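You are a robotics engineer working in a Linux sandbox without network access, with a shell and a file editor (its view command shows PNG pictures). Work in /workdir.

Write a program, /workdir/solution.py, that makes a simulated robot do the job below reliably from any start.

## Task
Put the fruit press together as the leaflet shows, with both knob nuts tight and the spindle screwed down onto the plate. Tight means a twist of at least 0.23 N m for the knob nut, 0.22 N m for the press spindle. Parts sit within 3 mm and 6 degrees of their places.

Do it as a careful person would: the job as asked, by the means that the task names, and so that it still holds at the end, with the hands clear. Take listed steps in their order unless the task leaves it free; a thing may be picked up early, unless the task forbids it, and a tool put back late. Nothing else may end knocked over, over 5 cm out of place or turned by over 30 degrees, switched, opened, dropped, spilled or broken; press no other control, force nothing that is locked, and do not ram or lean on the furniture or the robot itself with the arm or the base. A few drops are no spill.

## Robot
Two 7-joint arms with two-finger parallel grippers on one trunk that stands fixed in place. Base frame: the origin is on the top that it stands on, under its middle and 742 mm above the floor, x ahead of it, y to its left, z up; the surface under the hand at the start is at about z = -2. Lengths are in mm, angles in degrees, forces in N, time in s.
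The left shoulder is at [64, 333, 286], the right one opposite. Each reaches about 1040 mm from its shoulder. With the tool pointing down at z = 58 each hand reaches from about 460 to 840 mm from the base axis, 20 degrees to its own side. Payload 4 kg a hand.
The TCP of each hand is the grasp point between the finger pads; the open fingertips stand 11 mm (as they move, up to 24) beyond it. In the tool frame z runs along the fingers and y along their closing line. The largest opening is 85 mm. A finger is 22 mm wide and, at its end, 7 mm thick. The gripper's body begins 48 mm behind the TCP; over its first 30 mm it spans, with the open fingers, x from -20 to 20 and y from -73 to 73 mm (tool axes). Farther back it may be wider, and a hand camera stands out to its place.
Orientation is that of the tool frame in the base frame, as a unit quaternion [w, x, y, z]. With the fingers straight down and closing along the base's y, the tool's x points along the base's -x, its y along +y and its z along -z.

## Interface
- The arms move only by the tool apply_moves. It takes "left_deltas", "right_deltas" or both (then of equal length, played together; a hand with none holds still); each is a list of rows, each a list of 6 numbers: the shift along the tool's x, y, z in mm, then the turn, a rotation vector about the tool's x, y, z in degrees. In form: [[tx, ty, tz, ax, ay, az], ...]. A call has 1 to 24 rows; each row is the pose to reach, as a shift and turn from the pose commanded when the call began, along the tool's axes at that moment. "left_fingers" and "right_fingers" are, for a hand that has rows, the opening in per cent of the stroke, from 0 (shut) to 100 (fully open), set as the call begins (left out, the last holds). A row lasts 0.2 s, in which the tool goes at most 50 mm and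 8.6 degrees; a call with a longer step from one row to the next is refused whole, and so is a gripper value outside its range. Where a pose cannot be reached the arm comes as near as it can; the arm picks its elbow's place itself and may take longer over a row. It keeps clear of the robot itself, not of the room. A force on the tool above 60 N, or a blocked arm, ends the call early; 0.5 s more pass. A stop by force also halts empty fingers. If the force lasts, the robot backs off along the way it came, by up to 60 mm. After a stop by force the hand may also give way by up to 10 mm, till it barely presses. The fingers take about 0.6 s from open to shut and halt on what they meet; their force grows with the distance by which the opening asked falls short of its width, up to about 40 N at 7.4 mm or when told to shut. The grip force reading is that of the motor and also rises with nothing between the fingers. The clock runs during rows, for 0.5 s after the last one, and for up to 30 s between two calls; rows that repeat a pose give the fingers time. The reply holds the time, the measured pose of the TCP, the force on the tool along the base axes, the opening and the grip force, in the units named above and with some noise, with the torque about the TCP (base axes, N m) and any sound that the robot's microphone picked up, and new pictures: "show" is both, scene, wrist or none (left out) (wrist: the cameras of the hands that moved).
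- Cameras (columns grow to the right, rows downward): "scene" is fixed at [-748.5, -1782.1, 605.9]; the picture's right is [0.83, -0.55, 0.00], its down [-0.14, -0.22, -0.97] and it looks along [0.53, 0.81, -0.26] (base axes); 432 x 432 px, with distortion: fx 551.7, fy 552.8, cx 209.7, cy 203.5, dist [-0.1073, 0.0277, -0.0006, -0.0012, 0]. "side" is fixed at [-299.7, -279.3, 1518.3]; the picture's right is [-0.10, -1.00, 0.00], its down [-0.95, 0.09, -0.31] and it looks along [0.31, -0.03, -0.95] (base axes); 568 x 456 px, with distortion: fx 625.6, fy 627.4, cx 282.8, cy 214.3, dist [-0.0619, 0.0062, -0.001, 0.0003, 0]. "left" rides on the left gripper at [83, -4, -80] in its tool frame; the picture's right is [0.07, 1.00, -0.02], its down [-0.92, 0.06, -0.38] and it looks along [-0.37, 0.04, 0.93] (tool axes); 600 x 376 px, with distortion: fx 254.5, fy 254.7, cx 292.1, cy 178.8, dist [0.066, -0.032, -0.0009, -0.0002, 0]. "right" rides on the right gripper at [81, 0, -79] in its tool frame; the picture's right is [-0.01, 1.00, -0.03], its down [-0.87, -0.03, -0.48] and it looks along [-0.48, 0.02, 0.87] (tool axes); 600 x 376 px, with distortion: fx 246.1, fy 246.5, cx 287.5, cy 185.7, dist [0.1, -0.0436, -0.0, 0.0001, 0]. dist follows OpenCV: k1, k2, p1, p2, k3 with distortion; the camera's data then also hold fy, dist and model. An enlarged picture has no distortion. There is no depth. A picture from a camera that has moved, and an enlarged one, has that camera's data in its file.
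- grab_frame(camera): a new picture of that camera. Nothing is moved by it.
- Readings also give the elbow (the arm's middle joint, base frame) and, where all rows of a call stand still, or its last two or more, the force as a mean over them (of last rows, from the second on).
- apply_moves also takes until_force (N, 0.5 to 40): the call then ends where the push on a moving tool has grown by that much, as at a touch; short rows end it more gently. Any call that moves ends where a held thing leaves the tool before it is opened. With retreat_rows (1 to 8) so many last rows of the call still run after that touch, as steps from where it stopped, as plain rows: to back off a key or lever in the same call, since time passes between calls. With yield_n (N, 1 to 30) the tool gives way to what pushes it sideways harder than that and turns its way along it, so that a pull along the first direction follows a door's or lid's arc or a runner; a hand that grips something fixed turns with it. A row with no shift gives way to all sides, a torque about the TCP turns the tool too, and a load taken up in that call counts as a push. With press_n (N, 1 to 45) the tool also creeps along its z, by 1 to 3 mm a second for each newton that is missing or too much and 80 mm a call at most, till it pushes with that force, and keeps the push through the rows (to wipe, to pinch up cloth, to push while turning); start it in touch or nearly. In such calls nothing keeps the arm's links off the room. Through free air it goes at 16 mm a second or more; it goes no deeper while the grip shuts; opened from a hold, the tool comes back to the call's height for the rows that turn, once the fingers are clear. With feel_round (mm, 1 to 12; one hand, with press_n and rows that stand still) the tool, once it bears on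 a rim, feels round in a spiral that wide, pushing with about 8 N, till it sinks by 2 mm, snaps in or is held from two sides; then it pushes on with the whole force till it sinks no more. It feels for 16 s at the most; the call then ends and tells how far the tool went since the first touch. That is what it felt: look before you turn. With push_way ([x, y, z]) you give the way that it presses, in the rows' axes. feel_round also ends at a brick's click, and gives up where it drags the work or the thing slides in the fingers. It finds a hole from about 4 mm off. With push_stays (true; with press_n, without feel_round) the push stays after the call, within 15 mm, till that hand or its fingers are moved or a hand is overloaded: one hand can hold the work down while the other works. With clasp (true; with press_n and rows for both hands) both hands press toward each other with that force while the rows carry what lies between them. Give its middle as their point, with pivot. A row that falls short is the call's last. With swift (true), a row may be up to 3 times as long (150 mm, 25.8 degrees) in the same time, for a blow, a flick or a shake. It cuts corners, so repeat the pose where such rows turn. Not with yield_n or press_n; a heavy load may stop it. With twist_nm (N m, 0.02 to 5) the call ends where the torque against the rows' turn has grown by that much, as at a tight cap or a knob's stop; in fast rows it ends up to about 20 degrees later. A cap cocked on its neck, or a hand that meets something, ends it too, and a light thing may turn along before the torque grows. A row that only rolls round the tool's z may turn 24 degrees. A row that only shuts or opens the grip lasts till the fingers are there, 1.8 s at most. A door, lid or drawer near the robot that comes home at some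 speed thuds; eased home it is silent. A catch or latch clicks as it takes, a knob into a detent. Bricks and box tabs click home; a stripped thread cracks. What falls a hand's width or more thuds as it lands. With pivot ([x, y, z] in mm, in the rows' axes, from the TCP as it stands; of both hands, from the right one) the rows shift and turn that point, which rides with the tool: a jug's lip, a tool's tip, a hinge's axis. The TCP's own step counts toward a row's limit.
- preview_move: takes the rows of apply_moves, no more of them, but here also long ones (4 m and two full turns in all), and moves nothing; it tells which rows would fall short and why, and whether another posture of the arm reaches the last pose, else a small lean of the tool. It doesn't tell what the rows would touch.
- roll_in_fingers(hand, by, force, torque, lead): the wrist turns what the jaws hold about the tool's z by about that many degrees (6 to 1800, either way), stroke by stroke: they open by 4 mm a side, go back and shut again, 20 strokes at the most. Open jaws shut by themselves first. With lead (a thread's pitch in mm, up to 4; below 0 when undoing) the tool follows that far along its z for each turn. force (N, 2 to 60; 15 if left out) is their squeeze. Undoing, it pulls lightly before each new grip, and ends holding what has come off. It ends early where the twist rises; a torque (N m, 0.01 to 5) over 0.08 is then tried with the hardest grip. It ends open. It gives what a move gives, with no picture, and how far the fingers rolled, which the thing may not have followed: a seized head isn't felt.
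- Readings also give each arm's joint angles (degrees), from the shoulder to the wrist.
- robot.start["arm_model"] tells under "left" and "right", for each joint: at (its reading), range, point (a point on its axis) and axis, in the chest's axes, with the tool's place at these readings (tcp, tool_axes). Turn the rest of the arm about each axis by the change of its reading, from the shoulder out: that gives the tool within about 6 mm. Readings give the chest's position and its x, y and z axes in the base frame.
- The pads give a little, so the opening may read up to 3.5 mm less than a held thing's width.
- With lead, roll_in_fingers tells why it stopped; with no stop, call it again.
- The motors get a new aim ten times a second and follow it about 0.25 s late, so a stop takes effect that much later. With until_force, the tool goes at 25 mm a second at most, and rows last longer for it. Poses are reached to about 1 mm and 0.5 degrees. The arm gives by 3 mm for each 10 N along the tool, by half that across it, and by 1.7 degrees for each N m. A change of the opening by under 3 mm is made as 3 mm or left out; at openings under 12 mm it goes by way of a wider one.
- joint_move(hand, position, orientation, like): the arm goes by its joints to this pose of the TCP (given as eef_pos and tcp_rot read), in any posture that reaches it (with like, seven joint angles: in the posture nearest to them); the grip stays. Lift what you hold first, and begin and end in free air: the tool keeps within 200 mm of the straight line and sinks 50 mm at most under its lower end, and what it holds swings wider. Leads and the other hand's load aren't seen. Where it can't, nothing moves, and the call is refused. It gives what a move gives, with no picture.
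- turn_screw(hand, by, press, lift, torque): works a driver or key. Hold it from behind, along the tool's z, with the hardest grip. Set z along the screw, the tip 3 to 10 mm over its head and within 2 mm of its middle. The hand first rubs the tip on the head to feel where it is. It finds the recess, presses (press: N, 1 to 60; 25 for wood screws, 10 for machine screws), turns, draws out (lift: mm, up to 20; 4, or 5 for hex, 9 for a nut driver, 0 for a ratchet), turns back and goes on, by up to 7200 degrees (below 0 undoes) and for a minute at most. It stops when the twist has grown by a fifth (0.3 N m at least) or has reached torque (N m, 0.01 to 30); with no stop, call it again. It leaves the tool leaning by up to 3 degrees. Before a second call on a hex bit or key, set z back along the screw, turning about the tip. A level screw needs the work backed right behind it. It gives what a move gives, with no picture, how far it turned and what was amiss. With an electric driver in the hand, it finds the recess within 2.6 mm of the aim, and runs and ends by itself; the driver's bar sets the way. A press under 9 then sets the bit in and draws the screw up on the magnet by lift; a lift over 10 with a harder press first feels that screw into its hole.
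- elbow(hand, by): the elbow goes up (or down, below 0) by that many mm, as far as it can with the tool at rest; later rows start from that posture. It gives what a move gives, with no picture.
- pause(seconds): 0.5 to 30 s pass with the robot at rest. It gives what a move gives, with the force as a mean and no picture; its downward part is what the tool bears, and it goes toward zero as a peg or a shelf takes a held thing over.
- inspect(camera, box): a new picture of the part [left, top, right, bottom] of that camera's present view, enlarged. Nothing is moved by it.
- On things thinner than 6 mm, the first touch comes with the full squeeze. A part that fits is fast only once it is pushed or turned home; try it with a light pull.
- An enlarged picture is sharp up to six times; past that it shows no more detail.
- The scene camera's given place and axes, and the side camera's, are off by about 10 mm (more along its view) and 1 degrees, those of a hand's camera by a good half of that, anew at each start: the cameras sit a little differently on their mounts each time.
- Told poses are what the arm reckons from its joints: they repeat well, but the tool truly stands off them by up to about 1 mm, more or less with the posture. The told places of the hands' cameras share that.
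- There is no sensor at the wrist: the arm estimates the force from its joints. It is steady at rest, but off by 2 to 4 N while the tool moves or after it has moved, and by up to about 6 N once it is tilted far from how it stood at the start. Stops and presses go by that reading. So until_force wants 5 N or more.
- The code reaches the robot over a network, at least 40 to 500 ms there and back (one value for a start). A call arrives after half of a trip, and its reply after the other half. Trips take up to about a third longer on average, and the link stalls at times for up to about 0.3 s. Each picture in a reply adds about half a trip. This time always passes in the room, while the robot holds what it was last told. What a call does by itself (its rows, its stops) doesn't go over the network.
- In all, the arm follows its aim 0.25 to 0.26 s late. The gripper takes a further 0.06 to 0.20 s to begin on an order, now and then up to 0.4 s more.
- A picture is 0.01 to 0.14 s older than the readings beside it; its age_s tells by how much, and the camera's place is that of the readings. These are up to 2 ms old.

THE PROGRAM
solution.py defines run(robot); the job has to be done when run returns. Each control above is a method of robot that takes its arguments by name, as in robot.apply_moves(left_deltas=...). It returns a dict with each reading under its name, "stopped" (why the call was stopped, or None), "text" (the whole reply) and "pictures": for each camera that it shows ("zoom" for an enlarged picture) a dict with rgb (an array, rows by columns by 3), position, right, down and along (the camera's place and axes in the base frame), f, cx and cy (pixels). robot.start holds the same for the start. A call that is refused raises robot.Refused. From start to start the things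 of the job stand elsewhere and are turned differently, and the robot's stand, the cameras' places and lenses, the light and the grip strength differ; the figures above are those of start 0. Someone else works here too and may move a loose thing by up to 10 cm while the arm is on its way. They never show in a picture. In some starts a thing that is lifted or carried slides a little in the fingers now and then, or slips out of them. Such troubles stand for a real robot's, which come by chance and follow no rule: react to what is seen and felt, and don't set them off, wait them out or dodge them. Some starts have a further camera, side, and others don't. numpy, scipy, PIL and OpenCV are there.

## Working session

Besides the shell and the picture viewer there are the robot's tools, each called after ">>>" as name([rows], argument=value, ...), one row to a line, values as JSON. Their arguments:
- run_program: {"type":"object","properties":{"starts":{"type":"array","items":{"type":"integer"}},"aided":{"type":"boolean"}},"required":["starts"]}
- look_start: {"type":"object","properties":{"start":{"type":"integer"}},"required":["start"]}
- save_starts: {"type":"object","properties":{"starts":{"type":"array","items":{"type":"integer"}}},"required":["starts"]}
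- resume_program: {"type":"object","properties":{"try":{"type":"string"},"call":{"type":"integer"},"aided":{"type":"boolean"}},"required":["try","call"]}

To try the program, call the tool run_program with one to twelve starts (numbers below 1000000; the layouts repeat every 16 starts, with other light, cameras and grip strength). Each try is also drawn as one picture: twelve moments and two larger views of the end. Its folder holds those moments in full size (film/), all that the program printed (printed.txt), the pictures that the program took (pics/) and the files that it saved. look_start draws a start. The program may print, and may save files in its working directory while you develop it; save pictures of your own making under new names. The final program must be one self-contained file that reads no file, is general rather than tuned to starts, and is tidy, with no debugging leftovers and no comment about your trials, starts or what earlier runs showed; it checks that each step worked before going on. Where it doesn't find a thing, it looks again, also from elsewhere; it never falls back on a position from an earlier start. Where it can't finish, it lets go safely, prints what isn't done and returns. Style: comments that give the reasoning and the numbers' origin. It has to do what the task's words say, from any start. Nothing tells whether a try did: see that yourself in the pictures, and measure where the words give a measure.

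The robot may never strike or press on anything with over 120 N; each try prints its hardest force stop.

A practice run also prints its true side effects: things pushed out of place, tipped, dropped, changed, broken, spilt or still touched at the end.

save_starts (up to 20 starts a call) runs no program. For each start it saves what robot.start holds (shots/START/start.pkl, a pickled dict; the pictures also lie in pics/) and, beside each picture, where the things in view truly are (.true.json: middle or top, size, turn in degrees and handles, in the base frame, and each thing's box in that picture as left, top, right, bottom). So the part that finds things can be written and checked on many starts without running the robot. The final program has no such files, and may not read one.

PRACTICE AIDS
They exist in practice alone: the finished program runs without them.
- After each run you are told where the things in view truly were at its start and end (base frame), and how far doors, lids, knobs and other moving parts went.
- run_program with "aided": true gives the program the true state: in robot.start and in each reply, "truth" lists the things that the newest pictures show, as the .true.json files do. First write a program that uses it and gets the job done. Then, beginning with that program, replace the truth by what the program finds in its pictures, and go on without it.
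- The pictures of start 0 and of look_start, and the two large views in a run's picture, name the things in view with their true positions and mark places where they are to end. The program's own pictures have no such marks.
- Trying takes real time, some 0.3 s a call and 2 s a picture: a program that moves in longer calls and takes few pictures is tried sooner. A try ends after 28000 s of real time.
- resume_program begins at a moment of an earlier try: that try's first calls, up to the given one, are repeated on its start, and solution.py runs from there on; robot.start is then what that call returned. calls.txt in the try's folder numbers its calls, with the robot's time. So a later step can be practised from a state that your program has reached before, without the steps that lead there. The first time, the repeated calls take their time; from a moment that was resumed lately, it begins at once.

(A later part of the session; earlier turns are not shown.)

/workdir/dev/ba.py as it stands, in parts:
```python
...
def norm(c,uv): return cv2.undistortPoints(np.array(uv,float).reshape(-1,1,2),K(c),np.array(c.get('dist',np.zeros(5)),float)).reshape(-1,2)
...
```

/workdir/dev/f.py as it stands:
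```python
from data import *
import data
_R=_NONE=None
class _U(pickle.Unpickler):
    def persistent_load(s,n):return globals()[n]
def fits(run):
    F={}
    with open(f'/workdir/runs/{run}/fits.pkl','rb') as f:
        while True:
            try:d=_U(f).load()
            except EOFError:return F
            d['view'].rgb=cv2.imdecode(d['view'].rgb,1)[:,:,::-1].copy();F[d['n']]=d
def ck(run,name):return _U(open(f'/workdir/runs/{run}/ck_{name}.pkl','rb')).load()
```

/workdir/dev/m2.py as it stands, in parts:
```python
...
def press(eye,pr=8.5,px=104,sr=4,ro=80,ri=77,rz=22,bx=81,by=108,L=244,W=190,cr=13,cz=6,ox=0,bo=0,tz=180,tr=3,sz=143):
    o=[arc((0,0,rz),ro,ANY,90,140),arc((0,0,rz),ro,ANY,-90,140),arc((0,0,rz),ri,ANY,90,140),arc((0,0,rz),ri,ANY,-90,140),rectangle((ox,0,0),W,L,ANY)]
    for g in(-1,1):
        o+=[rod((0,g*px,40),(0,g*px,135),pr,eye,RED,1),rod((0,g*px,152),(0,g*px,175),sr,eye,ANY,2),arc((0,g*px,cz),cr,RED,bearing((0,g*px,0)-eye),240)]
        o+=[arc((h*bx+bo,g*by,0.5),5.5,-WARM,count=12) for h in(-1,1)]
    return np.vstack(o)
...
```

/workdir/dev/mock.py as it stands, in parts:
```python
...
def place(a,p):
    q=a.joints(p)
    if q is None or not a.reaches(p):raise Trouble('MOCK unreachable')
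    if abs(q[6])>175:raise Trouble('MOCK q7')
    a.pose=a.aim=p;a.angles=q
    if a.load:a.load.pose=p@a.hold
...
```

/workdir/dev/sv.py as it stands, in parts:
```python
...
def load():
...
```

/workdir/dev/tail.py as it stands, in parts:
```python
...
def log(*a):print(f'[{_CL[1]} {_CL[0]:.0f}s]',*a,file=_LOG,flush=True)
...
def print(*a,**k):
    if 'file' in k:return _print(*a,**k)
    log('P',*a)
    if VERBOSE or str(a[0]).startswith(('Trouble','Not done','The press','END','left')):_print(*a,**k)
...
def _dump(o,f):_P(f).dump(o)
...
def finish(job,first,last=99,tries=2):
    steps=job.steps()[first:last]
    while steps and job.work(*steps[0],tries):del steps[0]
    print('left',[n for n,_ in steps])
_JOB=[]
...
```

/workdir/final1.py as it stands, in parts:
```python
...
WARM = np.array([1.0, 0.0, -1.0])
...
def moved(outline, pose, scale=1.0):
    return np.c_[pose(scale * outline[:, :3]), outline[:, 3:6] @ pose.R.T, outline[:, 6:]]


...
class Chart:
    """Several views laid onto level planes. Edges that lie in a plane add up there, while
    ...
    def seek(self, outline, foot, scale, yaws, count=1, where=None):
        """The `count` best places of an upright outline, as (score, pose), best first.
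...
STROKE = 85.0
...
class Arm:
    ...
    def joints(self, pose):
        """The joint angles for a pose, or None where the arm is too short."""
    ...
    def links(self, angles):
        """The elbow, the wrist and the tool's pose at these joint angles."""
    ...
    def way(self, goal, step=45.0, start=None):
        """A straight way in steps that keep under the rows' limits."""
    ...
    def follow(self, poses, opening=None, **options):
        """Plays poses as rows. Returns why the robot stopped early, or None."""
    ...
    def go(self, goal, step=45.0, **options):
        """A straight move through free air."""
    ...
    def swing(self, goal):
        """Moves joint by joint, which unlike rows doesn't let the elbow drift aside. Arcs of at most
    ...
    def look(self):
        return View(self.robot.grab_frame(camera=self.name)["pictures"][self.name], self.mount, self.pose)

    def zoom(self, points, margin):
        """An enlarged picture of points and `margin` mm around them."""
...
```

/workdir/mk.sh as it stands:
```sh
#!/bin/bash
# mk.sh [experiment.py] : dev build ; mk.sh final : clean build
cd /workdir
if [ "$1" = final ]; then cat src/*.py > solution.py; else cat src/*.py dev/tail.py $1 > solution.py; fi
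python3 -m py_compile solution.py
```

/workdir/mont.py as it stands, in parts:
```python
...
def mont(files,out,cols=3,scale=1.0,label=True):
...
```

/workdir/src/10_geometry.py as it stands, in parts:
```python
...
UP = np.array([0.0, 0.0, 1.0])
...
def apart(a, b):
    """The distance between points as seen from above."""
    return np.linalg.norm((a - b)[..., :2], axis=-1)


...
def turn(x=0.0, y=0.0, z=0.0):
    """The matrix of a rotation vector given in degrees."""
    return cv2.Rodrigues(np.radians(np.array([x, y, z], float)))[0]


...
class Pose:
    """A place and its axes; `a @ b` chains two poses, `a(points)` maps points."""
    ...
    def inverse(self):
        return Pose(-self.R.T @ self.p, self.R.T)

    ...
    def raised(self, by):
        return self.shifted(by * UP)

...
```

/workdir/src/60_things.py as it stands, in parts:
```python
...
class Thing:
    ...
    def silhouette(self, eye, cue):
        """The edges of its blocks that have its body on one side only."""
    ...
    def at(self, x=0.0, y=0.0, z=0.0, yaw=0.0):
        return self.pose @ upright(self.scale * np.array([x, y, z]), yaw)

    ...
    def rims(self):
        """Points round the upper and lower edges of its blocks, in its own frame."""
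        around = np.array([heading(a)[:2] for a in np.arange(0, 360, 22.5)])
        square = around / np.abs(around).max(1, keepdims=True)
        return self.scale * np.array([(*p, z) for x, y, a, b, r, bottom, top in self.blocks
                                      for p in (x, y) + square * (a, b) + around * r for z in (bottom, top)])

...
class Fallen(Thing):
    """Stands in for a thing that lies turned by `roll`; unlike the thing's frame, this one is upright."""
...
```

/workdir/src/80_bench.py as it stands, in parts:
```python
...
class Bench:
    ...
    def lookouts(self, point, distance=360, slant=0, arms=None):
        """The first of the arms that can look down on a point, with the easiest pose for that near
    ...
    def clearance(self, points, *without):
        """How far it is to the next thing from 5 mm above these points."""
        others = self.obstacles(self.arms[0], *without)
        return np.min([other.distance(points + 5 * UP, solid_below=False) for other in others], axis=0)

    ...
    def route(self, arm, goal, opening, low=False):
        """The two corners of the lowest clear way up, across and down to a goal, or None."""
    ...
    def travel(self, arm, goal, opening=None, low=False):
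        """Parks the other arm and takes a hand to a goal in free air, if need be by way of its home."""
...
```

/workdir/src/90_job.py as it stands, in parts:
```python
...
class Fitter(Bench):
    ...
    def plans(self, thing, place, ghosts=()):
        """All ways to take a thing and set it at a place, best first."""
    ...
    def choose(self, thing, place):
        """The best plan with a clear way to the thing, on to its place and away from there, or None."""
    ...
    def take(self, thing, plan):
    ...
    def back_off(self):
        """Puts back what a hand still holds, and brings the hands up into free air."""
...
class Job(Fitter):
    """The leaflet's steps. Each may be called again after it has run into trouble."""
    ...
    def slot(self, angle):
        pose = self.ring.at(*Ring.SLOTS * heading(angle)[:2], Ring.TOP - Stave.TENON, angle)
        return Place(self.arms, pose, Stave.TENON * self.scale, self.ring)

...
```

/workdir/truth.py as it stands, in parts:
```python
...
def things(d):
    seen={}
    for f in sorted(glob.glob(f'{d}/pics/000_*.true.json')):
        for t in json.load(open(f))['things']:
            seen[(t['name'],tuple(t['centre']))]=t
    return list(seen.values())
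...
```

```bash
cd /workdir && cat > dev/drop2.py <<'E'
def pack(v):
    v.rgb=cv2.imencode('.jpg',v.rgb[:,:,::-1],[1,97,cv2.IMWRITE_JPEG_SAMPLING_FACTOR,cv2.IMWRITE_JPEG_SAMPLING_FACTOR_444])[1];return v
def fall(job,t,place,rng,share=None):
    plan=job.choose(t,place);job.take(t,plan);arm=plan.arm
    a,b=job.route(arm,plan.goal.raised(place.gate+25)@arm.hold.inverse(),arm.opening)
    share=rng.uniform(-0.1,0.9) if share is None else share
    if share<0:arm.go(arm.way(a,10)[rng.integers(8)],30)
    else:
        arm.go(a,30)
        while True:
            p=arm.links(arm.angles+share*(arm.joints(b)-arm.angles))[2]
            if apart((p@arm.hold).p,job.press.pose.p)>95 or share<0.02:break
            share*=0.9
        arm.swing(p)
    arm.load=None;t.lost=True;arm.follow([arm.aim]*10,arm.opening+12)
def main(robot):
    job=Job(robot);rng=np.random.default_rng(int(abs(sum(robot.start['left_eef_pos'])+robot.start['pictures']['left']['rgb'].sum())))
    k=int(rng.integers(0,3));finish(job,0,2+k,2);known=[]
    for n in range(8-k):
        try:
            left=[s for s in job.staves[k:] if not s.lost];place=job.slot(job.SLOTS[k])
            t=min(left,key=lambda s:min([p.cost for p in job.plans(s,place)],default=999))
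            fall(job,t,place,rng);job.things.remove(t);at=t.pose.p
            point=np.r_[at[:2],job.table+4];arm,poses=job.lookouts(point);V=[];Z=[];T={}
            for pose in poses:
                job.travel(arm,pose,STROKE);V.append(arm.look())
                new=[x for x in _TR if x['name']=='stave' and x['tilt']>5 and all(np.linalg.norm(np.subtract(x['centre'],c))>4 for c in known)]
                for x in new:T[tuple(x['centre'])]=x
                for x in new[:1]:Z.append(arm.zoom(np.array([x['centre']]),75))
            known+=list(T)
            with open('drops.pkl','ab') as f:_dump(dict(job=job,thing=t,at=at,V=list(map(pack,V)),Z=list(map(pack,Z)),T=list(T.values())),f)
            log('DROP',at,list(T.values()))
        except Exception as e:
            log('EXC',traceback.format_exc());t.lost=True
            try:job.back_off()
            except Exception:break
    _JOB[:]=[]
E
./mk.sh dev/drop2.py; cat src/20_view.py | sed -n 1,45p
```

```text
# ------------------------------------------------------------------------------ pictures

class View:
    """A hand camera's picture. `mount` is the correction to the camera's told pose."""

    def __init__(self, picture, mount, tool):
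        self.rgb = np.asarray(picture["rgb"], np.uint8)
        axes = np.array([picture["right"], picture["down"], picture["along"]], float).T
        self.told = Pose(picture["position"], Rotation.from_matrix(axes).as_matrix())
        self.eye = self.told @ mount
        self.tool = tool
        self.f = np.array([picture["f"], picture.get("fy", picture["f"])], float)
        # cx and cy count from the picture's corner, array indices from a pixel's middle.
        self.centre = np.array([picture["cx"], picture["cy"]], float) - 0.5
        self.dist = np.array(picture.get("dist", np.zeros(5)), float)
        self.size = np.array(self.rgb.shape[1::-1])

    def project(self, points):
        v = (np.asarray(points, float) - self.eye.p) @ self.eye.R
        n = v[..., :2] / np.maximum(v[..., 2:], 1.0)
        if self.dist.any():
            k1, k2, p1, p2, _ = self.dist
            x, y = np.clip(n[..., 0], -2, 2), np.clip(n[..., 1], -2, 2)
            r2 = np.minimum(x * x + y * y, 3.0)  # the polynomial folds back outside the picture
            n = n * (1 + k1 * r2 + k2 * r2 * r2)[..., None] + np.stack(
                [2 * p1 * x * y + p2 * (r2 + 2 * x * x), p1 * (r2 + 2 * y * y) + 2 * p2 * x * y], -1)
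        return n * self.f + self.centre

    def contains(self, pixels, border=0.0):
        return ((pixels >= border) & (pixels <= self.size - 1 - border)).all(-1)

    def rays(self, pixels):
        """Unit directions of pixels, in the camera's own axes."""
        matrix = np.array([[self.f[0], 0, self.centre[0]], [0, self.f[1], self.centre[1]], [0, 0, 1]])
        flat = cv2.undistortPoints(np.reshape(pixels, (-1, 1, 2)).astype(float), matrix, self.dist)
        return unit(np.c_[flat[:, 0], np.ones(len(flat))])

    def colours(self, pixels):
        """The colours at a two-dimensional array of pixels."""
        return cv2.remap(self.rgb.astype(np.float32), pixels.astype(np.float32), None,
                         cv2.INTER_LINEAR, borderMode=cv2.BORDER_REPLICATE)

    def fingers(self):
        """Mask of the open fingers, from their stated size with 10 mm to spare."""
        mask = np.zeros(self.rgb.shape[:2], np.uint8)
```

>>> run_program(starts=[64,65,66,67,70,73], aided=true)

```text
start 64: the program ran to its end; ended at 471 s after 175 calls; force stops 0; side effects: none; picture: runs/079_start64/film.png
truly, at the start (base frame, mm): stave ring middle [199.0, -766.0, 9.0], turned -91.0 degrees; stave middle [139.0, -482.0, 57.0], turned 49.0 degrees; stave middle [108.0, -518.0, 57.0], turned 49.0 degrees; stave middle [78.0, -553.0, 57.0], turned 49.0 degrees; stave middle [48.0, -588.0, 57.0], turned 49.0 degrees; stave middle [183.0, -520.0, 57.0], turned -128.0 degrees; stave middle [152.0, -555.0, 57.0], turned -131.0 degrees; stave middle [122.0, -591.0, 57.0], turned -131.0 degrees; stave middle [92.0, -626.0, 57.0], turned -131.0 degrees; iron hoop middle [304.0, -48.0, 8.0], turned -105.0 degrees; pressing plate middle [340.0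, 133.0, 46.0], turned -63.0 degrees; cross beam middle [122.0, -67.0, 13.0], turned -95.0 degrees; knob nut middle [155.0, 217.0, 6.0], turned -84.0 degrees; knob nut middle [258.0, 179.0, 6.0], turned -114.0 degrees; press spindle middle [293.0, -550.0, 48.0], turned 132.0 degrees; leaflet middle [498.0, -239.0, 138.0], turned -90.0 degrees
truly, at the end (base frame, mm): stave ring middle [286.0, -290.0, 33.0], turned -92.0 degrees; stave middle [327.0, -292.0, 82.0], turned -92.0 degrees; stave middle [108.0, -518.0, 57.0], turned 49.0 degrees; stave middle [78.0, -553.0, 57.0], turned 49.0 degrees; stave middle [48.0, -588.0, 57.0], turned 49.0 degrees; stave middle [183.0, -520.0, 57.0], turned -128.0 degrees; stave middle [152.0, -555.0, 57.0], turned -131.0 degrees; stave middle [122.0, -590.0, 57.0], turned -128.0 degrees; stave middle [381.0, -382.0, 15.0], turned 176.0 degrees; iron hoop middle [304.0, -48.0, 8.0], turned -105.0 degrees; pressing plate middle [340.0, 133.0, 46.0], turned -63.0 degrees; cross beam middle [122.0, -67.0, 13.0], turned -95.0 degrees; knob nut middle [155.0, 217.0, 6.0], turned -84.0 degrees; knob nut middle [258.0, 179.0, 6.0], turned -114.0 degrees; press spindle middle [293.0, -550.0, 48.0], turned 132.0 degrees; stave rack middle [115.0, -554.0, 8.0], turned -131.0 degrees
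Trouble with stave 1: the stave slipped out of the fingers
left []

start 65: the program ran to its end; ended at 534 s after 225 calls; force stops 0; side effects: none; picture: runs/079_start65/film.png
truly, at the start (base frame, mm): stave ring middle [388.0, 478.0, 9.0], turned -101.0 degrees; stave middle [185.0, 157.0, 60.0], turned 84.0 degrees; stave middle [180.0, 108.0, 60.0], turned 84.0 degrees; stave middle [174.0, 58.0, 60.0], turned 84.0 degrees; stave middle [169.0, 8.0, 60.0], turned 84.0 degrees; stave middle [247.0, 151.0, 60.0], turned -93.0 degrees; stave middle [242.0, 101.0, 60.0], turned -96.0 degrees; stave middle [236.0, 51.0, 60.0], turned -96.0 degrees; stave middle [231.0, 2.0, 60.0], turned -96.0 degrees; iron hoop middle [260.0, -170.0, 9.0], turned -117.0 degrees; pressing plate middle [465.0, 614.0, 49.0], turned -110.0 degrees; cross beam middle [213.0, 472.0, 13.0], turned -93.0 degrees; knob nut middle [272.0, 742.0, 7.0], turned -132.0 degrees; knob nut middle [356.0, 618.0, 7.0], turned -106.0 degrees; press spindle middle [447.0, -36.0, 51.0], turned 121.0 degrees; spindle block middle [447.0, -35.0, 18.0], turned -115.0 degrees
truly, at the end (base frame, mm): stave ring middle [406.0, 223.0, 35.0], turned -100.0 degrees; stave middle [280.0, 57.0, 5.0], turned 169.0 degrees; stave middle [180.0, 108.0, 60.0], turned 84.0 degrees; stave middle [174.0, 58.0, 60.0], turned 84.0 degrees; stave middle [169.0, 8.0, 60.0], turned 85.0 degrees; stave middle [449.0, 215.0, 87.0], turned -101.0 degrees; stave middle [322.0, 48.0, 14.0], turned 174.0 degrees; stave middle [349.0, 25.0, 5.0], turned -44.0 degrees; stave middle [405.0, 279.0, 87.0], turned -11.0 degrees; iron hoop middle [260.0, -170.0, 9.0], turned -117.0 degrees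; pressing plate middle [465.0, 614.0, 49.0], turned -110.0 degrees; cross beam middle [213.0, 472.0, 13.0], turned -93.0 degrees; knob nut middle [272.0, 742.0, 7.0], turned -132.0 degrees; knob nut middle [356.0, 618.0, 7.0], turned -106.0 degrees; press spindle middle [447.0, -36.0, 51.0], turned 121.0 degrees; stave rack middle [208.0, 79.0, 8.0], turned -96.0 degrees
left []

start 66: the program ran to its end; ended at 618 s after 271 calls; force stops 0; side effects: none; picture: runs/079_start66/film.png
truly, at the start (base frame, mm): stave ring middle [361.0, 482.0, 10.0], turned -93.0 degrees; stave middle [199.0, 136.0, 59.0], turned 47.0 degrees; stave middle [166.0, 101.0, 59.0], turned 47.0 degrees; stave middle [133.0, 66.0, 59.0], turned 50.0 degrees; stave middle [100.0, 31.0, 59.0], turned 42.0 degrees; stave middle [242.0, 95.0, 59.0], turned -133.0 degrees; stave middle [209.0, 60.0, 59.0], turned -133.0 degrees; stave middle [176.0, 25.0, 59.0], turned -133.0 degrees; stave middle [144.0, -10.0, 59.0], turned -133.0 degrees; iron hoop middle [334.0, -195.0, 9.0], turned -114.0 degrees; pressing plate middle [521.0, 636.0, 48.0], turned -102.0 degrees; cross beam middle [194.0, 442.0, 14.0], turned -97.0 degrees; knob nut middle [238.0, 705.0, 8.0], turned -90.0 degrees; knob nut middle [430.0, 670.0, 8.0], turned -83.0 degrees; press spindle middle [498.0, -45.0, 51.0], turned 33.0 degrees; spindle block middle [498.0, -45.0, 19.0], turned -115.0 degrees
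truly, at the end (base frame, mm): stave ring middle [397.0, 212.0, 35.0], turned -99.0 degrees; stave middle [395.0, 267.0, 85.0], turned -10.0 degrees; stave middle [336.0, 8.0, 6.0], turned 21.0 degrees; stave middle [373.0, 7.0, 15.0], turned -144.0 degrees; stave middle [435.0, 44.0, 13.0], turned 44.0 degrees; stave middle [288.0, 36.0, 14.0], turned 13.0 degrees; stave middle [386.0, 50.0, 6.0], turned -136.0 degrees; stave middle [438.0, 205.0, 85.0], turned -100.0 degrees; stave middle [236.0, -45.0, 6.0], turned -143.0 degrees; iron hoop middle [334.0, -195.0, 9.0], turned -114.0 degrees; pressing plate middle [521.0, 636.0, 48.0], turned -102.0 degrees; cross beam middle [194.0, 442.0, 14.0], turned -97.0 degrees; knob nut middle [238.0, 705.0, 8.0], turned -90.0 degrees; knob nut middle [430.0, 670.0, 8.0], turned -83.0 degrees; press spindle middle [498.0, -45.0, 51.0], turned 33.0 degrees; stave rack middle [171.0, 63.0, 9.0], turned -133.0 degrees
left []

start 67: the program ran to its end; ended at 531 s after 205 calls; force stops 0; side effects: none; picture: runs/079_start67/film.png
truly, at the start (base frame, mm): stave ring middle [328.0, 536.0, 8.0], turned -80.0 degrees; stave middle [126.0, 158.0, 59.0], turned 90.0 degrees; stave middle [126.0, 109.0, 59.0], turned 90.0 degrees; stave middle [126.0, 60.0, 59.0], turned 90.0 degrees; stave middle [125.0, 12.0, 59.0], turned 90.0 degrees; stave middle [187.0, 158.0, 59.0], turned -91.0 degrees; stave middle [187.0, 109.0, 59.0], turned -90.0 degrees; stave middle [187.0, 60.0, 59.0], turned -90.0 degrees; stave middle [186.0, 11.0, 59.0], turned -90.0 degrees; iron hoop middle [198.0, -107.0, 8.0], turned -79.0 degrees; pressing plate middle [388.0, 660.0, 47.0], turned -96.0 degrees;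 cross beam middle [120.0, 592.0, 13.0], turned -99.0 degrees; knob nut middle [199.0, 781.0, 6.0], turned -71.0 degrees; knob nut middle [311.0, 777.0, 6.0], turned -99.0 degrees; press spindle middle [468.0, 46.0, 50.0], turned 52.0 degrees; spindle block middle [468.0, 46.0, 17.0], turned -77.0 degrees
truly, at the end (base frame, mm): stave ring middle [354.0, 281.0, 34.0], turned -92.0 degrees; stave middle [126.0, 219.0, 13.0], turned 147.0 degrees; stave middle [126.0, 109.0, 59.0], turned 90.0 degrees; stave middle [126.0, 60.0, 59.0], turned 90.0 degrees; stave middle [125.0, 12.0, 59.0], turned 90.0 degrees; stave middle [397.0, 279.0, 85.0], turned -93.0 degrees; stave middle [324.0, 232.0, 52.0], turned -45.0 degrees; stave middle [222.0, 180.0, 14.0], turned -180.0 degrees; stave middle [335.0, 81.0, 5.0], turned 125.0 degrees; iron hoop middle [198.0, -107.0, 8.0], turned -79.0 degrees; pressing plate middle [388.0, 660.0, 47.0], turned -96.0 degrees; cross beam middle [120.0, 592.0, 13.0], turned -99.0 degrees; knob nut middle [199.0, 781.0, 6.0], turned -71.0 degrees; knob nut middle [311.0, 777.0, 6.0], turned -99.0 degrees; press spindle middle [468.0, 46.0, 50.0], turned 52.0 degrees; stave rack middle [156.0, 85.0, 8.0], turned -90.0 degrees
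left []

start 70: the program ran to its end; ended at 620 s after 266 calls; force stops 0; side effects: none; picture: runs/079_start70/film.png
truly, at the start (base frame, mm): stave ring middle [257.0, 508.0, 1.0], turned -121.0 degrees; stave middle [154.0, 137.0, 50.0], turned 99.0 degrees; stave middle [161.0, 90.0, 50.0], turned 98.0 degrees; stave middle [168.0, 43.0, 50.0], turned 98.0 degrees; stave middle [175.0, -4.0, 50.0], turned 98.0 degrees; stave middle [213.0, 145.0, 50.0], turned -82.0 degrees; stave middle [219.0, 98.0, 50.0], turned -82.0 degrees; stave middle [226.0, 52.0, 50.0], turned -82.0 degrees; stave middle [233.0, 5.0, 50.0], turned -82.0 degrees; iron hoop middle [219.0, -133.0, 0.0], turned -80.0 degrees; pressing plate middle [452.0, 149.0, 39.0], turned -103.0 degrees; cross beam middle [66.0, 529.0, 5.0], turned -72.0 degrees; knob nut middle [154.0, 655.0, -1.0], turned -85.0 degrees; knob nut middle [195.0, 814.0, -1.0], turned -88.0 degrees; press spindle middle [364.0, 757.0, 41.0], turned 106.0 degrees; stave rack middle [194.0, 71.0, 0.0], turned -82.0 degrees
truly, at the end (base frame, mm): stave ring middle [330.0, 330.0, 26.0], turned -86.0 degrees; stave middle [331.0, 170.0, -3.0], turned -122.0 degrees; stave middle [287.0, 157.0, -3.0], turned 55.0 degrees; stave middle [48.0, -35.0, 6.0], turned -74.0 degrees; stave middle [203.0, 234.0, -3.0], turned 0.0 degrees; stave middle [372.0, 333.0, 75.0], turned -87.0 degrees; stave middle [355.0, 94.0, -3.0], turned -77.0 degrees; stave middle [269.0, 94.0, -3.0], turned 24.0 degrees; stave middle [317.0, 381.0, 75.0], turned 4.0 degrees; iron hoop middle [219.0, -133.0, 0.0], turned -80.0 degrees; pressing plate middle [452.0, 149.0, 39.0], turned -103.0 degrees; cross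 beam middle [66.0, 529.0, 5.0], turned -72.0 degrees; knob nut middle [154.0, 655.0, -1.0], turned -85.0 degrees; knob nut middle [195.0, 814.0, -1.0], turned -88.0 degrees; press spindle middle [364.0, 757.0, 41.0], turned 106.0 degrees; stave rack middle [193.0, 71.0, 0.0], turned -82.0 degrees
left []

start 73: the program ran to its end; ended at 562 s after 244 calls; force stops 0; side effects: none; picture: runs/079_start73/film.png
truly, at the start (base frame, mm): stave ring middle [379.0, 36.0, 3.0], turned -91.0 degrees; stave middle [176.0, -386.0, 53.0], turned 125.0 degrees; stave middle [204.0, -426.0, 53.0], turned 125.0 degrees; stave middle [233.0, -466.0, 53.0], turned 125.0 degrees; stave middle [261.0, -506.0, 53.0], turned 125.0 degrees; stave middle [226.0, -351.0, 53.0], turned -55.0 degrees; stave middle [254.0, -391.0, 53.0], turned -55.0 degrees; stave middle [282.0, -431.0, 53.0], turned -55.0 degrees; stave middle [310.0, -471.0, 53.0], turned -55.0 degrees; iron hoop middle [329.0, -674.0, 2.0], turned -105.0 degrees; pressing plate middle [377.0, -381.0, 42.0], turned -69.0 degrees; cross beam middle [198.0, 20.0, 7.0], turned -88.0 degrees; knob nut middle [96.0, 177.0, 0.0], turned -120.0 degrees; knob nut middle [225.0, 289.0, 0.0], turned -86.0 degrees; press spindle middle [463.0, 188.0, 44.0], turned -138.0 degrees; leaflet middle [617.0, -234.0, 123.0], turned -95.0 degrees
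truly, at the end (base frame, mm): stave ring middle [372.0, -186.0, 28.0], turned -88.0 degrees; stave middle [177.0, -386.0, 53.0], turned 125.0 degrees; stave middle [416.0, -185.0, 79.0], turned -88.0 degrees; stave middle [455.0, -380.0, -1.0], turned 17.0 degrees; stave middle [386.0, -441.0, -1.0], turned 116.0 degrees; stave middle [361.0, -237.0, 47.0], turned -73.0 degrees; stave middle [242.0, -292.0, -1.0], turned -144.0 degrees; stave middle [167.0, -225.0, -1.0], turned -2.0 degrees; stave middle [314.0, -544.0, -1.0], turned -51.0 degrees; iron hoop middle [329.0, -674.0, 2.0], turned -105.0 degrees; pressing plate middle [378.0, -377.0, 42.0], turned -68.0 degrees; cross beam middle [198.0, 20.0, 7.0], turned -88.0 degrees; knob nut middle [96.0, 177.0, 0.0], turned -120.0 degrees; knob nut middle [225.0, 289.0, 0.0], turned -86.0 degrees; press spindle middle [463.0, 188.0, 44.0], turned -138.0 degrees; stave rack middle [243.0, -429.0, 2.0], turned -55.0 degrees
left []
```

```bash
cd /workdir && f=runs/079_start64/log.txt; n=$(grep -n "slipped out" $f | head -1 | cut -d: -f1); sed -n "$((n-9)),$((n))p" $f | sed 's/ F .* op/ op/; s/q3.*q7 [-0-9.]*//; s/ x \[[^]]*\]//' | cut -c1-160; grep TAKE $f | sed -n 2p; for s in 64 65 66 67 70 73; do echo $s $(grep -h "Trouble:\|Error" runs/079_start$s/log.txt | sort | uniq -c | cut -c1-90); done; cat > dev/dr.py <<'E'
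from f import *
from f import _U
def drops(runs='079*'):
    D=[]
    for r in sorted(glob.glob(f'/workdir/runs/{runs}/drops.pkl')):
        with open(r,'rb') as f:
            while True:
                try:d=_U(f).load()
                except EOFError:break
                for v in d['V']+d['Z']:v.rgb=cv2.imdecode(v.rgb,1)[:,:,::-1].copy()
                d['run']=r.split('start')[1][:-10];D.append(d)
    return D
if __name__=='__main__':
    D=drops();F=[]
    for i,d in enumerate(D):
        if i==0:print(d['T'])
        print(i,d['run'],[(round(t['centre'][2]-d['job'].table),t['tilt'],round(apart(np.array(t['centre']),d['at']))) for t in d['T']],end=' | ')
        if d['Z']:F.append(f'/tmp/{i}.png');cv2.imwrite(F[-1],d['Z'][0].rgb[:,:,::-1])
    mont(F,'/workdir/v/a.png',6,0.37)
E
cd dev && python3 dr.py
```

```text
[79 240s]     joint r   -> [220.8, -418.0, 243.3] op 25.1 0.0   
[80 243s]     joint r   -> [137.0, -488.6, 251.8] op 25.1 0.1   
[81 246s]     apply r (7, [29.5, 0.0, 66.4, 0.0, 0.0, 0.0]) {'right_fingers': 23.8} -> [137.2, -488.3, 179.3] op 20.0 0.1   
[82 246s]   fit 13 stave  0.85 116 at [ 140.65 -484.06    1.34] yaw 139.0 lean 0.0  TRUE-fit [0.6, 0.1, 0.9] tilt 0
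[83 248s]     apply r (8, [12.8, 1.2, 29.3, -0.4, 0.0, -0.9]) {'until_force': 12} -> [136.8, -487.4, 146.6] op 20.0 0.1   
[84 248s]   fit 14 stave  0.90 112 at [ 140.9  -484.04    1.37] yaw 139.2 lean 0.0  TRUE-fit [0.4, 0.1, 0.9] tilt 0
[85 251s]     apply r (9, [15.3, -0.2, 34.8, -0.1, -0.0, -0.2]) {'until_force': 12} -> [136.5, -487.3, 109.0] op 20.0 0.1   
[86 253s]     apply r (4, [0.0, 0.0, 0.0, 0.0, 0.0, 0.0]) {'right_fingers': 0.0} -> [136.6, -487.1, 108.9] op 9.7 44.7   
[87 255s]     apply r (8, [-24.4, 0.0, -54.8, 0.0, 0.0, 0.0])  -> [136.3, -487.2, 153.7] op 0.0 34.7  stopped in row 6 (right hand): the held thing left the too
[87 255s] P Trouble with stave 1: the stave slipped out of the fingers
[77 231s] TAKE stave [ 141.45 -485.11    1.34] right cost 11.3 grip [  0.93   5.4  107.65] yaw 90 tilt -24
64 2 <run_path>.Trouble: the stave has to be looked for 3 AttributeError: 'NoneType' object has no attribute 'grip'
65 2 <run_path>.Trouble: the stave has to be looked for
66
67 3 AttributeError: 'NoneType' object has no attribute 'grip'
70
73
[{'name': 'stave', 'centre': [381.0, -382.0, 15.0], 'size': [32.0, 14.0, 109.0], 'yaw': 176.0, 'tilt': 90, 'foot_top_z': [-2.0, 33.0]}]
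0 64 [(17, 90, 71)] | 1 64 [] | 2 65 [] | 3 65 [(13, 101, 84)] | 4 65 [(8, 90, 36), (8, 90, 90)] | 5 65 [(8, 90, 107), (17, 79, 98), (8, 90, 119)] | 6 66 [(7, 90, 67)] | 7 66 [(12, 101, 72)] | 8 66 [(7, 90, 86)] | 9 66 [(7, 90, 84), (12, 101, 155), (7, 90, 83)] | 10 66 [(7, 90, 86), (17, 85, 73), (7, 90, 109)] | 11 66 [(16, 85, 111), (14, 90, 148), (15, 90, 47), (7, 90, 99)] | 12 67 [(8, 90, 103)] | 13 67 [(17, 90, 83)] | 14 67 [(55, 90, 56)] | 15 67 [(16, 78, 85)] | 16 70 [(18, 109, 100)] | 17 70 [(16, 90, 203)] | 18 70 [(28, 90, 41), (12, 101, 86)] | 19 70 [(7, 90, 49), (19, 73, 81)] | 20 70 [(7, 90, 35), (7, 90, 60), (7, 90, 124), (8, 90, 116)] | 21 70 [(7, 90, 118), (7, 90, 126), (7, 90, 42)] | 22 73 [] | 23 73 [(7, 90, 54), (7, 90, 153)] | 24 73 [(7, 90, 161)] | 25 73 [(7, 90, 178)] | 26 73 [(7, 90, 74), (7, 90, 174)] | 27 73 [(55, 90, 56)] | 28 73 [] | 
```

View /workdir/v/a.png

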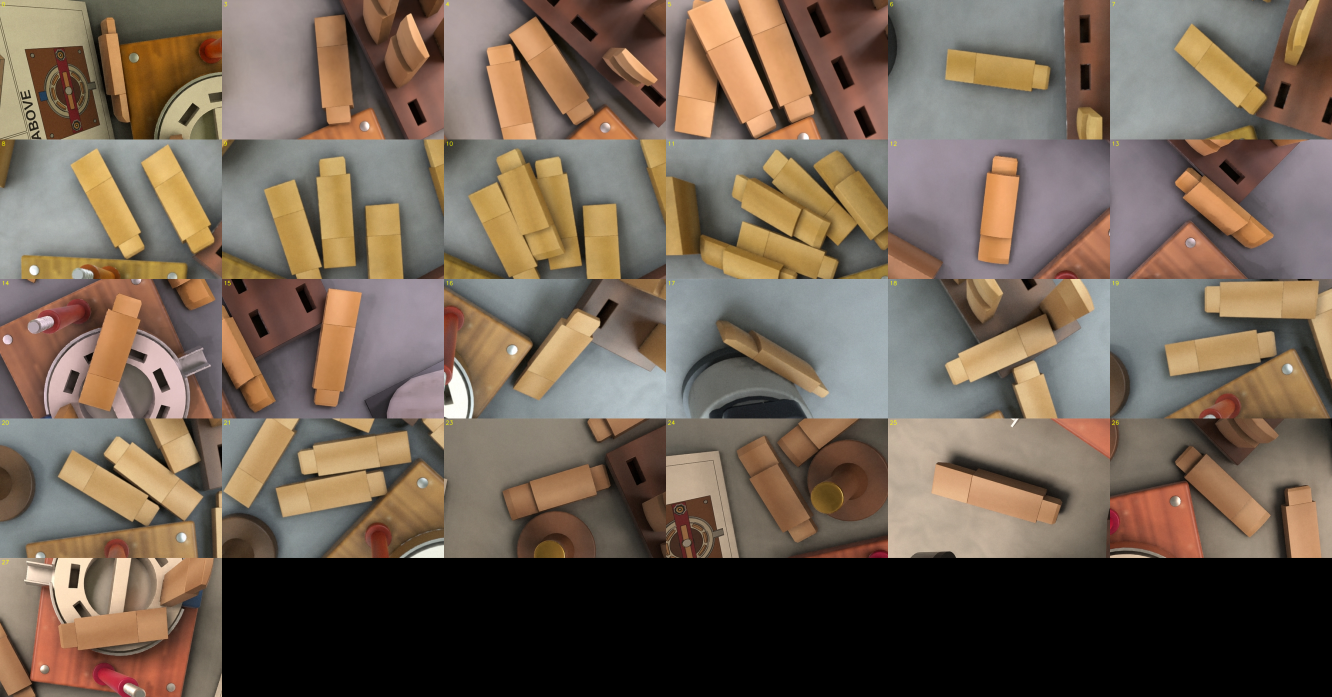

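```bash
cd /workdir && rm -rf src_bak6 && cp -r src src_bak6 && sed -n 28,105p src/10_geometry.py | grep -v '^$' | grep -v '"""' | head -70; cat > dev/dr2.py <<'E'
from dr import *
D=drops()
def form(t,spin):
    f=Fallen(t,90)
    T=Pose(R=turn(y=90)@turn(z=spin))@Pose(-59*UP);T=T.raised(-T(t.rims()/t.scale)[:,2].min());f.lie=T
    f.pattern=moved(t.silhouette(T.inverse()(2000*UP),WARM),T);f.pattern[:,2]=12*np.round(f.pattern[:,2]/12);return f
for i,d in enumerate(D):
    if not d['Z'] or i in(5,9,10,11,20,21):continue
    j,t=d['job'],d['thing'];p=np.r_[d['at'][:2],0];t0=time.time()
    ch=Chart(d['V'][:1],p-330,p+330);M=[]
    allT=[x['centre'] for e in D[:i+1] if e['run']==d['run'] for x in e['T']]
    for spin,fl in product((0,90),(0,21,49)):
        M+=[(*m,spin,fl) for m in ch.seek(form(t,spin).pattern,j.table+fl*j.scale,j.scale,range(0,360,4),2,lambda q:j.clearance(q)>3)]
    M.sort(key=lambda m:-m[0]);K=[]
    for m in M:
        if all(apart(m[1].p,k[1].p)>30 for k in K):K.append(m)
    print(i,round(time.time()-t0),*[f"{m[0]:.2f}/{m[2]}/{m[3]}{'*' if apart(m[1].p,np.array(d['T'][0]['centre']))<25 else '+' if apart(np.array(allT),m[1].p).min()<25 else ''}" for m in K[:5]],flush=True)
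E
cd dev && timeout 550 python3 dr2.py
```

```text
class Trouble(Exception):
# ------------------------------------------------------------------------------ geometry
def wrap(angle, period=360.0):
    return (angle + period / 2) % period - period / 2
def unit(v):
    return v / np.maximum(np.linalg.norm(v, axis=-1, keepdims=True), 1e-9)
def apart(a, b):
    return np.linalg.norm((a - b)[..., :2], axis=-1)
def bearing(v):
    return float(np.degrees(np.arctan2(v[1], v[0])))
def heading(angle):
    return np.array([np.cos(np.radians(angle)), np.sin(np.radians(angle)), 0.0])
def turn(x=0.0, y=0.0, z=0.0):
    return cv2.Rodrigues(np.radians(np.array([x, y, z], float)))[0]
def turn_vector(matrix):
    return Rotation.from_matrix(matrix).as_rotvec(degrees=True)
class Pose:
    def __init__(self, p=(0, 0, 0), R=np.eye(3)):
        self.p, self.R = np.array(p, float), np.array(R, float)
    def __matmul__(self, other):
        return Pose(self(other.p), self.R @ other.R)
    def __call__(self, points):
        return np.asarray(points, float) @ self.R.T + self.p
    def inverse(self):
        return Pose(-self.R.T @ self.p, self.R.T)
    def shifted(self, by):
        return Pose(self.p + by, self.R)
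    def raised(self, by):
        return self.shifted(by * UP)
    def drawn_back(self, by):
        return self @ Pose(-by * UP)
    def spun(self, angle):
        return Pose(self.p, turn(z=angle) @ self.R)
    @property
    def yaw(self):
        return bearing(self.R[:, 0])
    @property
    def lean(self):
        return float(np.degrees(np.arccos(np.clip(self.R[2, 2], -1, 1))))
def upright(p, yaw=0.0):
    return Pose(p, turn(z=yaw))
0 5 0.38/0/49 0.36/0/49 0.30/90/21 0.30/90/0* 0.24/0/0
3 5 0.41/0/0* 0.35/0/21 0.30/0/0 0.30/90/21 0.23/90/49
4 5 0.51/0/0* 0.50/0/0+ 0.31/0/49 0.25/90/0 0.24/90/0
6 5 0.59/0/0* 0.37/0/0 0.35/0/21 0.35/0/49 0.29/90/21
7 5 0.57/0/0* 0.34/0/21 0.32/0/0 0.29/90/21 0.29/90/49
8 5 0.58/0/0* 0.55/0/0+ 0.31/90/49 0.30/90/21
12 6 0.60/0/0* 0.37/0/21 0.33/0/0 0.25/90/49
13 5 0.58/0/0+ 0.51/0/0* 0.27/90/49 0.24/90/0
14 5 0.59/0/0+ 0.54/0/0+ 0.54/0/49* 0.27/90/21
15 5 0.57/0/21* 0.54/0/0+ 0.44/0/21+ 0.26/90/21
16 6 0.42/0/0* 0.35/0/21 0.31/0/0 0.25/90/21 0.24/90/49
17 5 0.41/0/0+ 0.34/0/49 0.28/0/21 0.27/0/0 0.27/90/21
18 5 0.49/0/21* 0.48/0/0+ 0.28/90/21 0.26/90/49 0.26/90/21
19 5 0.53/0/0* 0.47/0/0+ 0.43/0/49+ 0.27/90/21 0.26/90/21
23 5 0.48/0/0+ 0.46/0/0* 0.30/0/49 0.25/90/21
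24 5 0.48/0/0+ 0.42/0/0+ 0.32/0/49 0.26/90/21 0.25/90/49
25 5 0.47/0/0+ 0.36/0/49 0.35/0/49 0.32/0/21 0.30/0/0*
26 4 0.45/0/0+ 0.39/0/0+ 0.33/0/49 0.33/0/21* 0.30/90/21
27 4 0.50/0/0+ 0.47/0/0+ 0.36/0/49* 0.34/0/49 0.27/90/21
```

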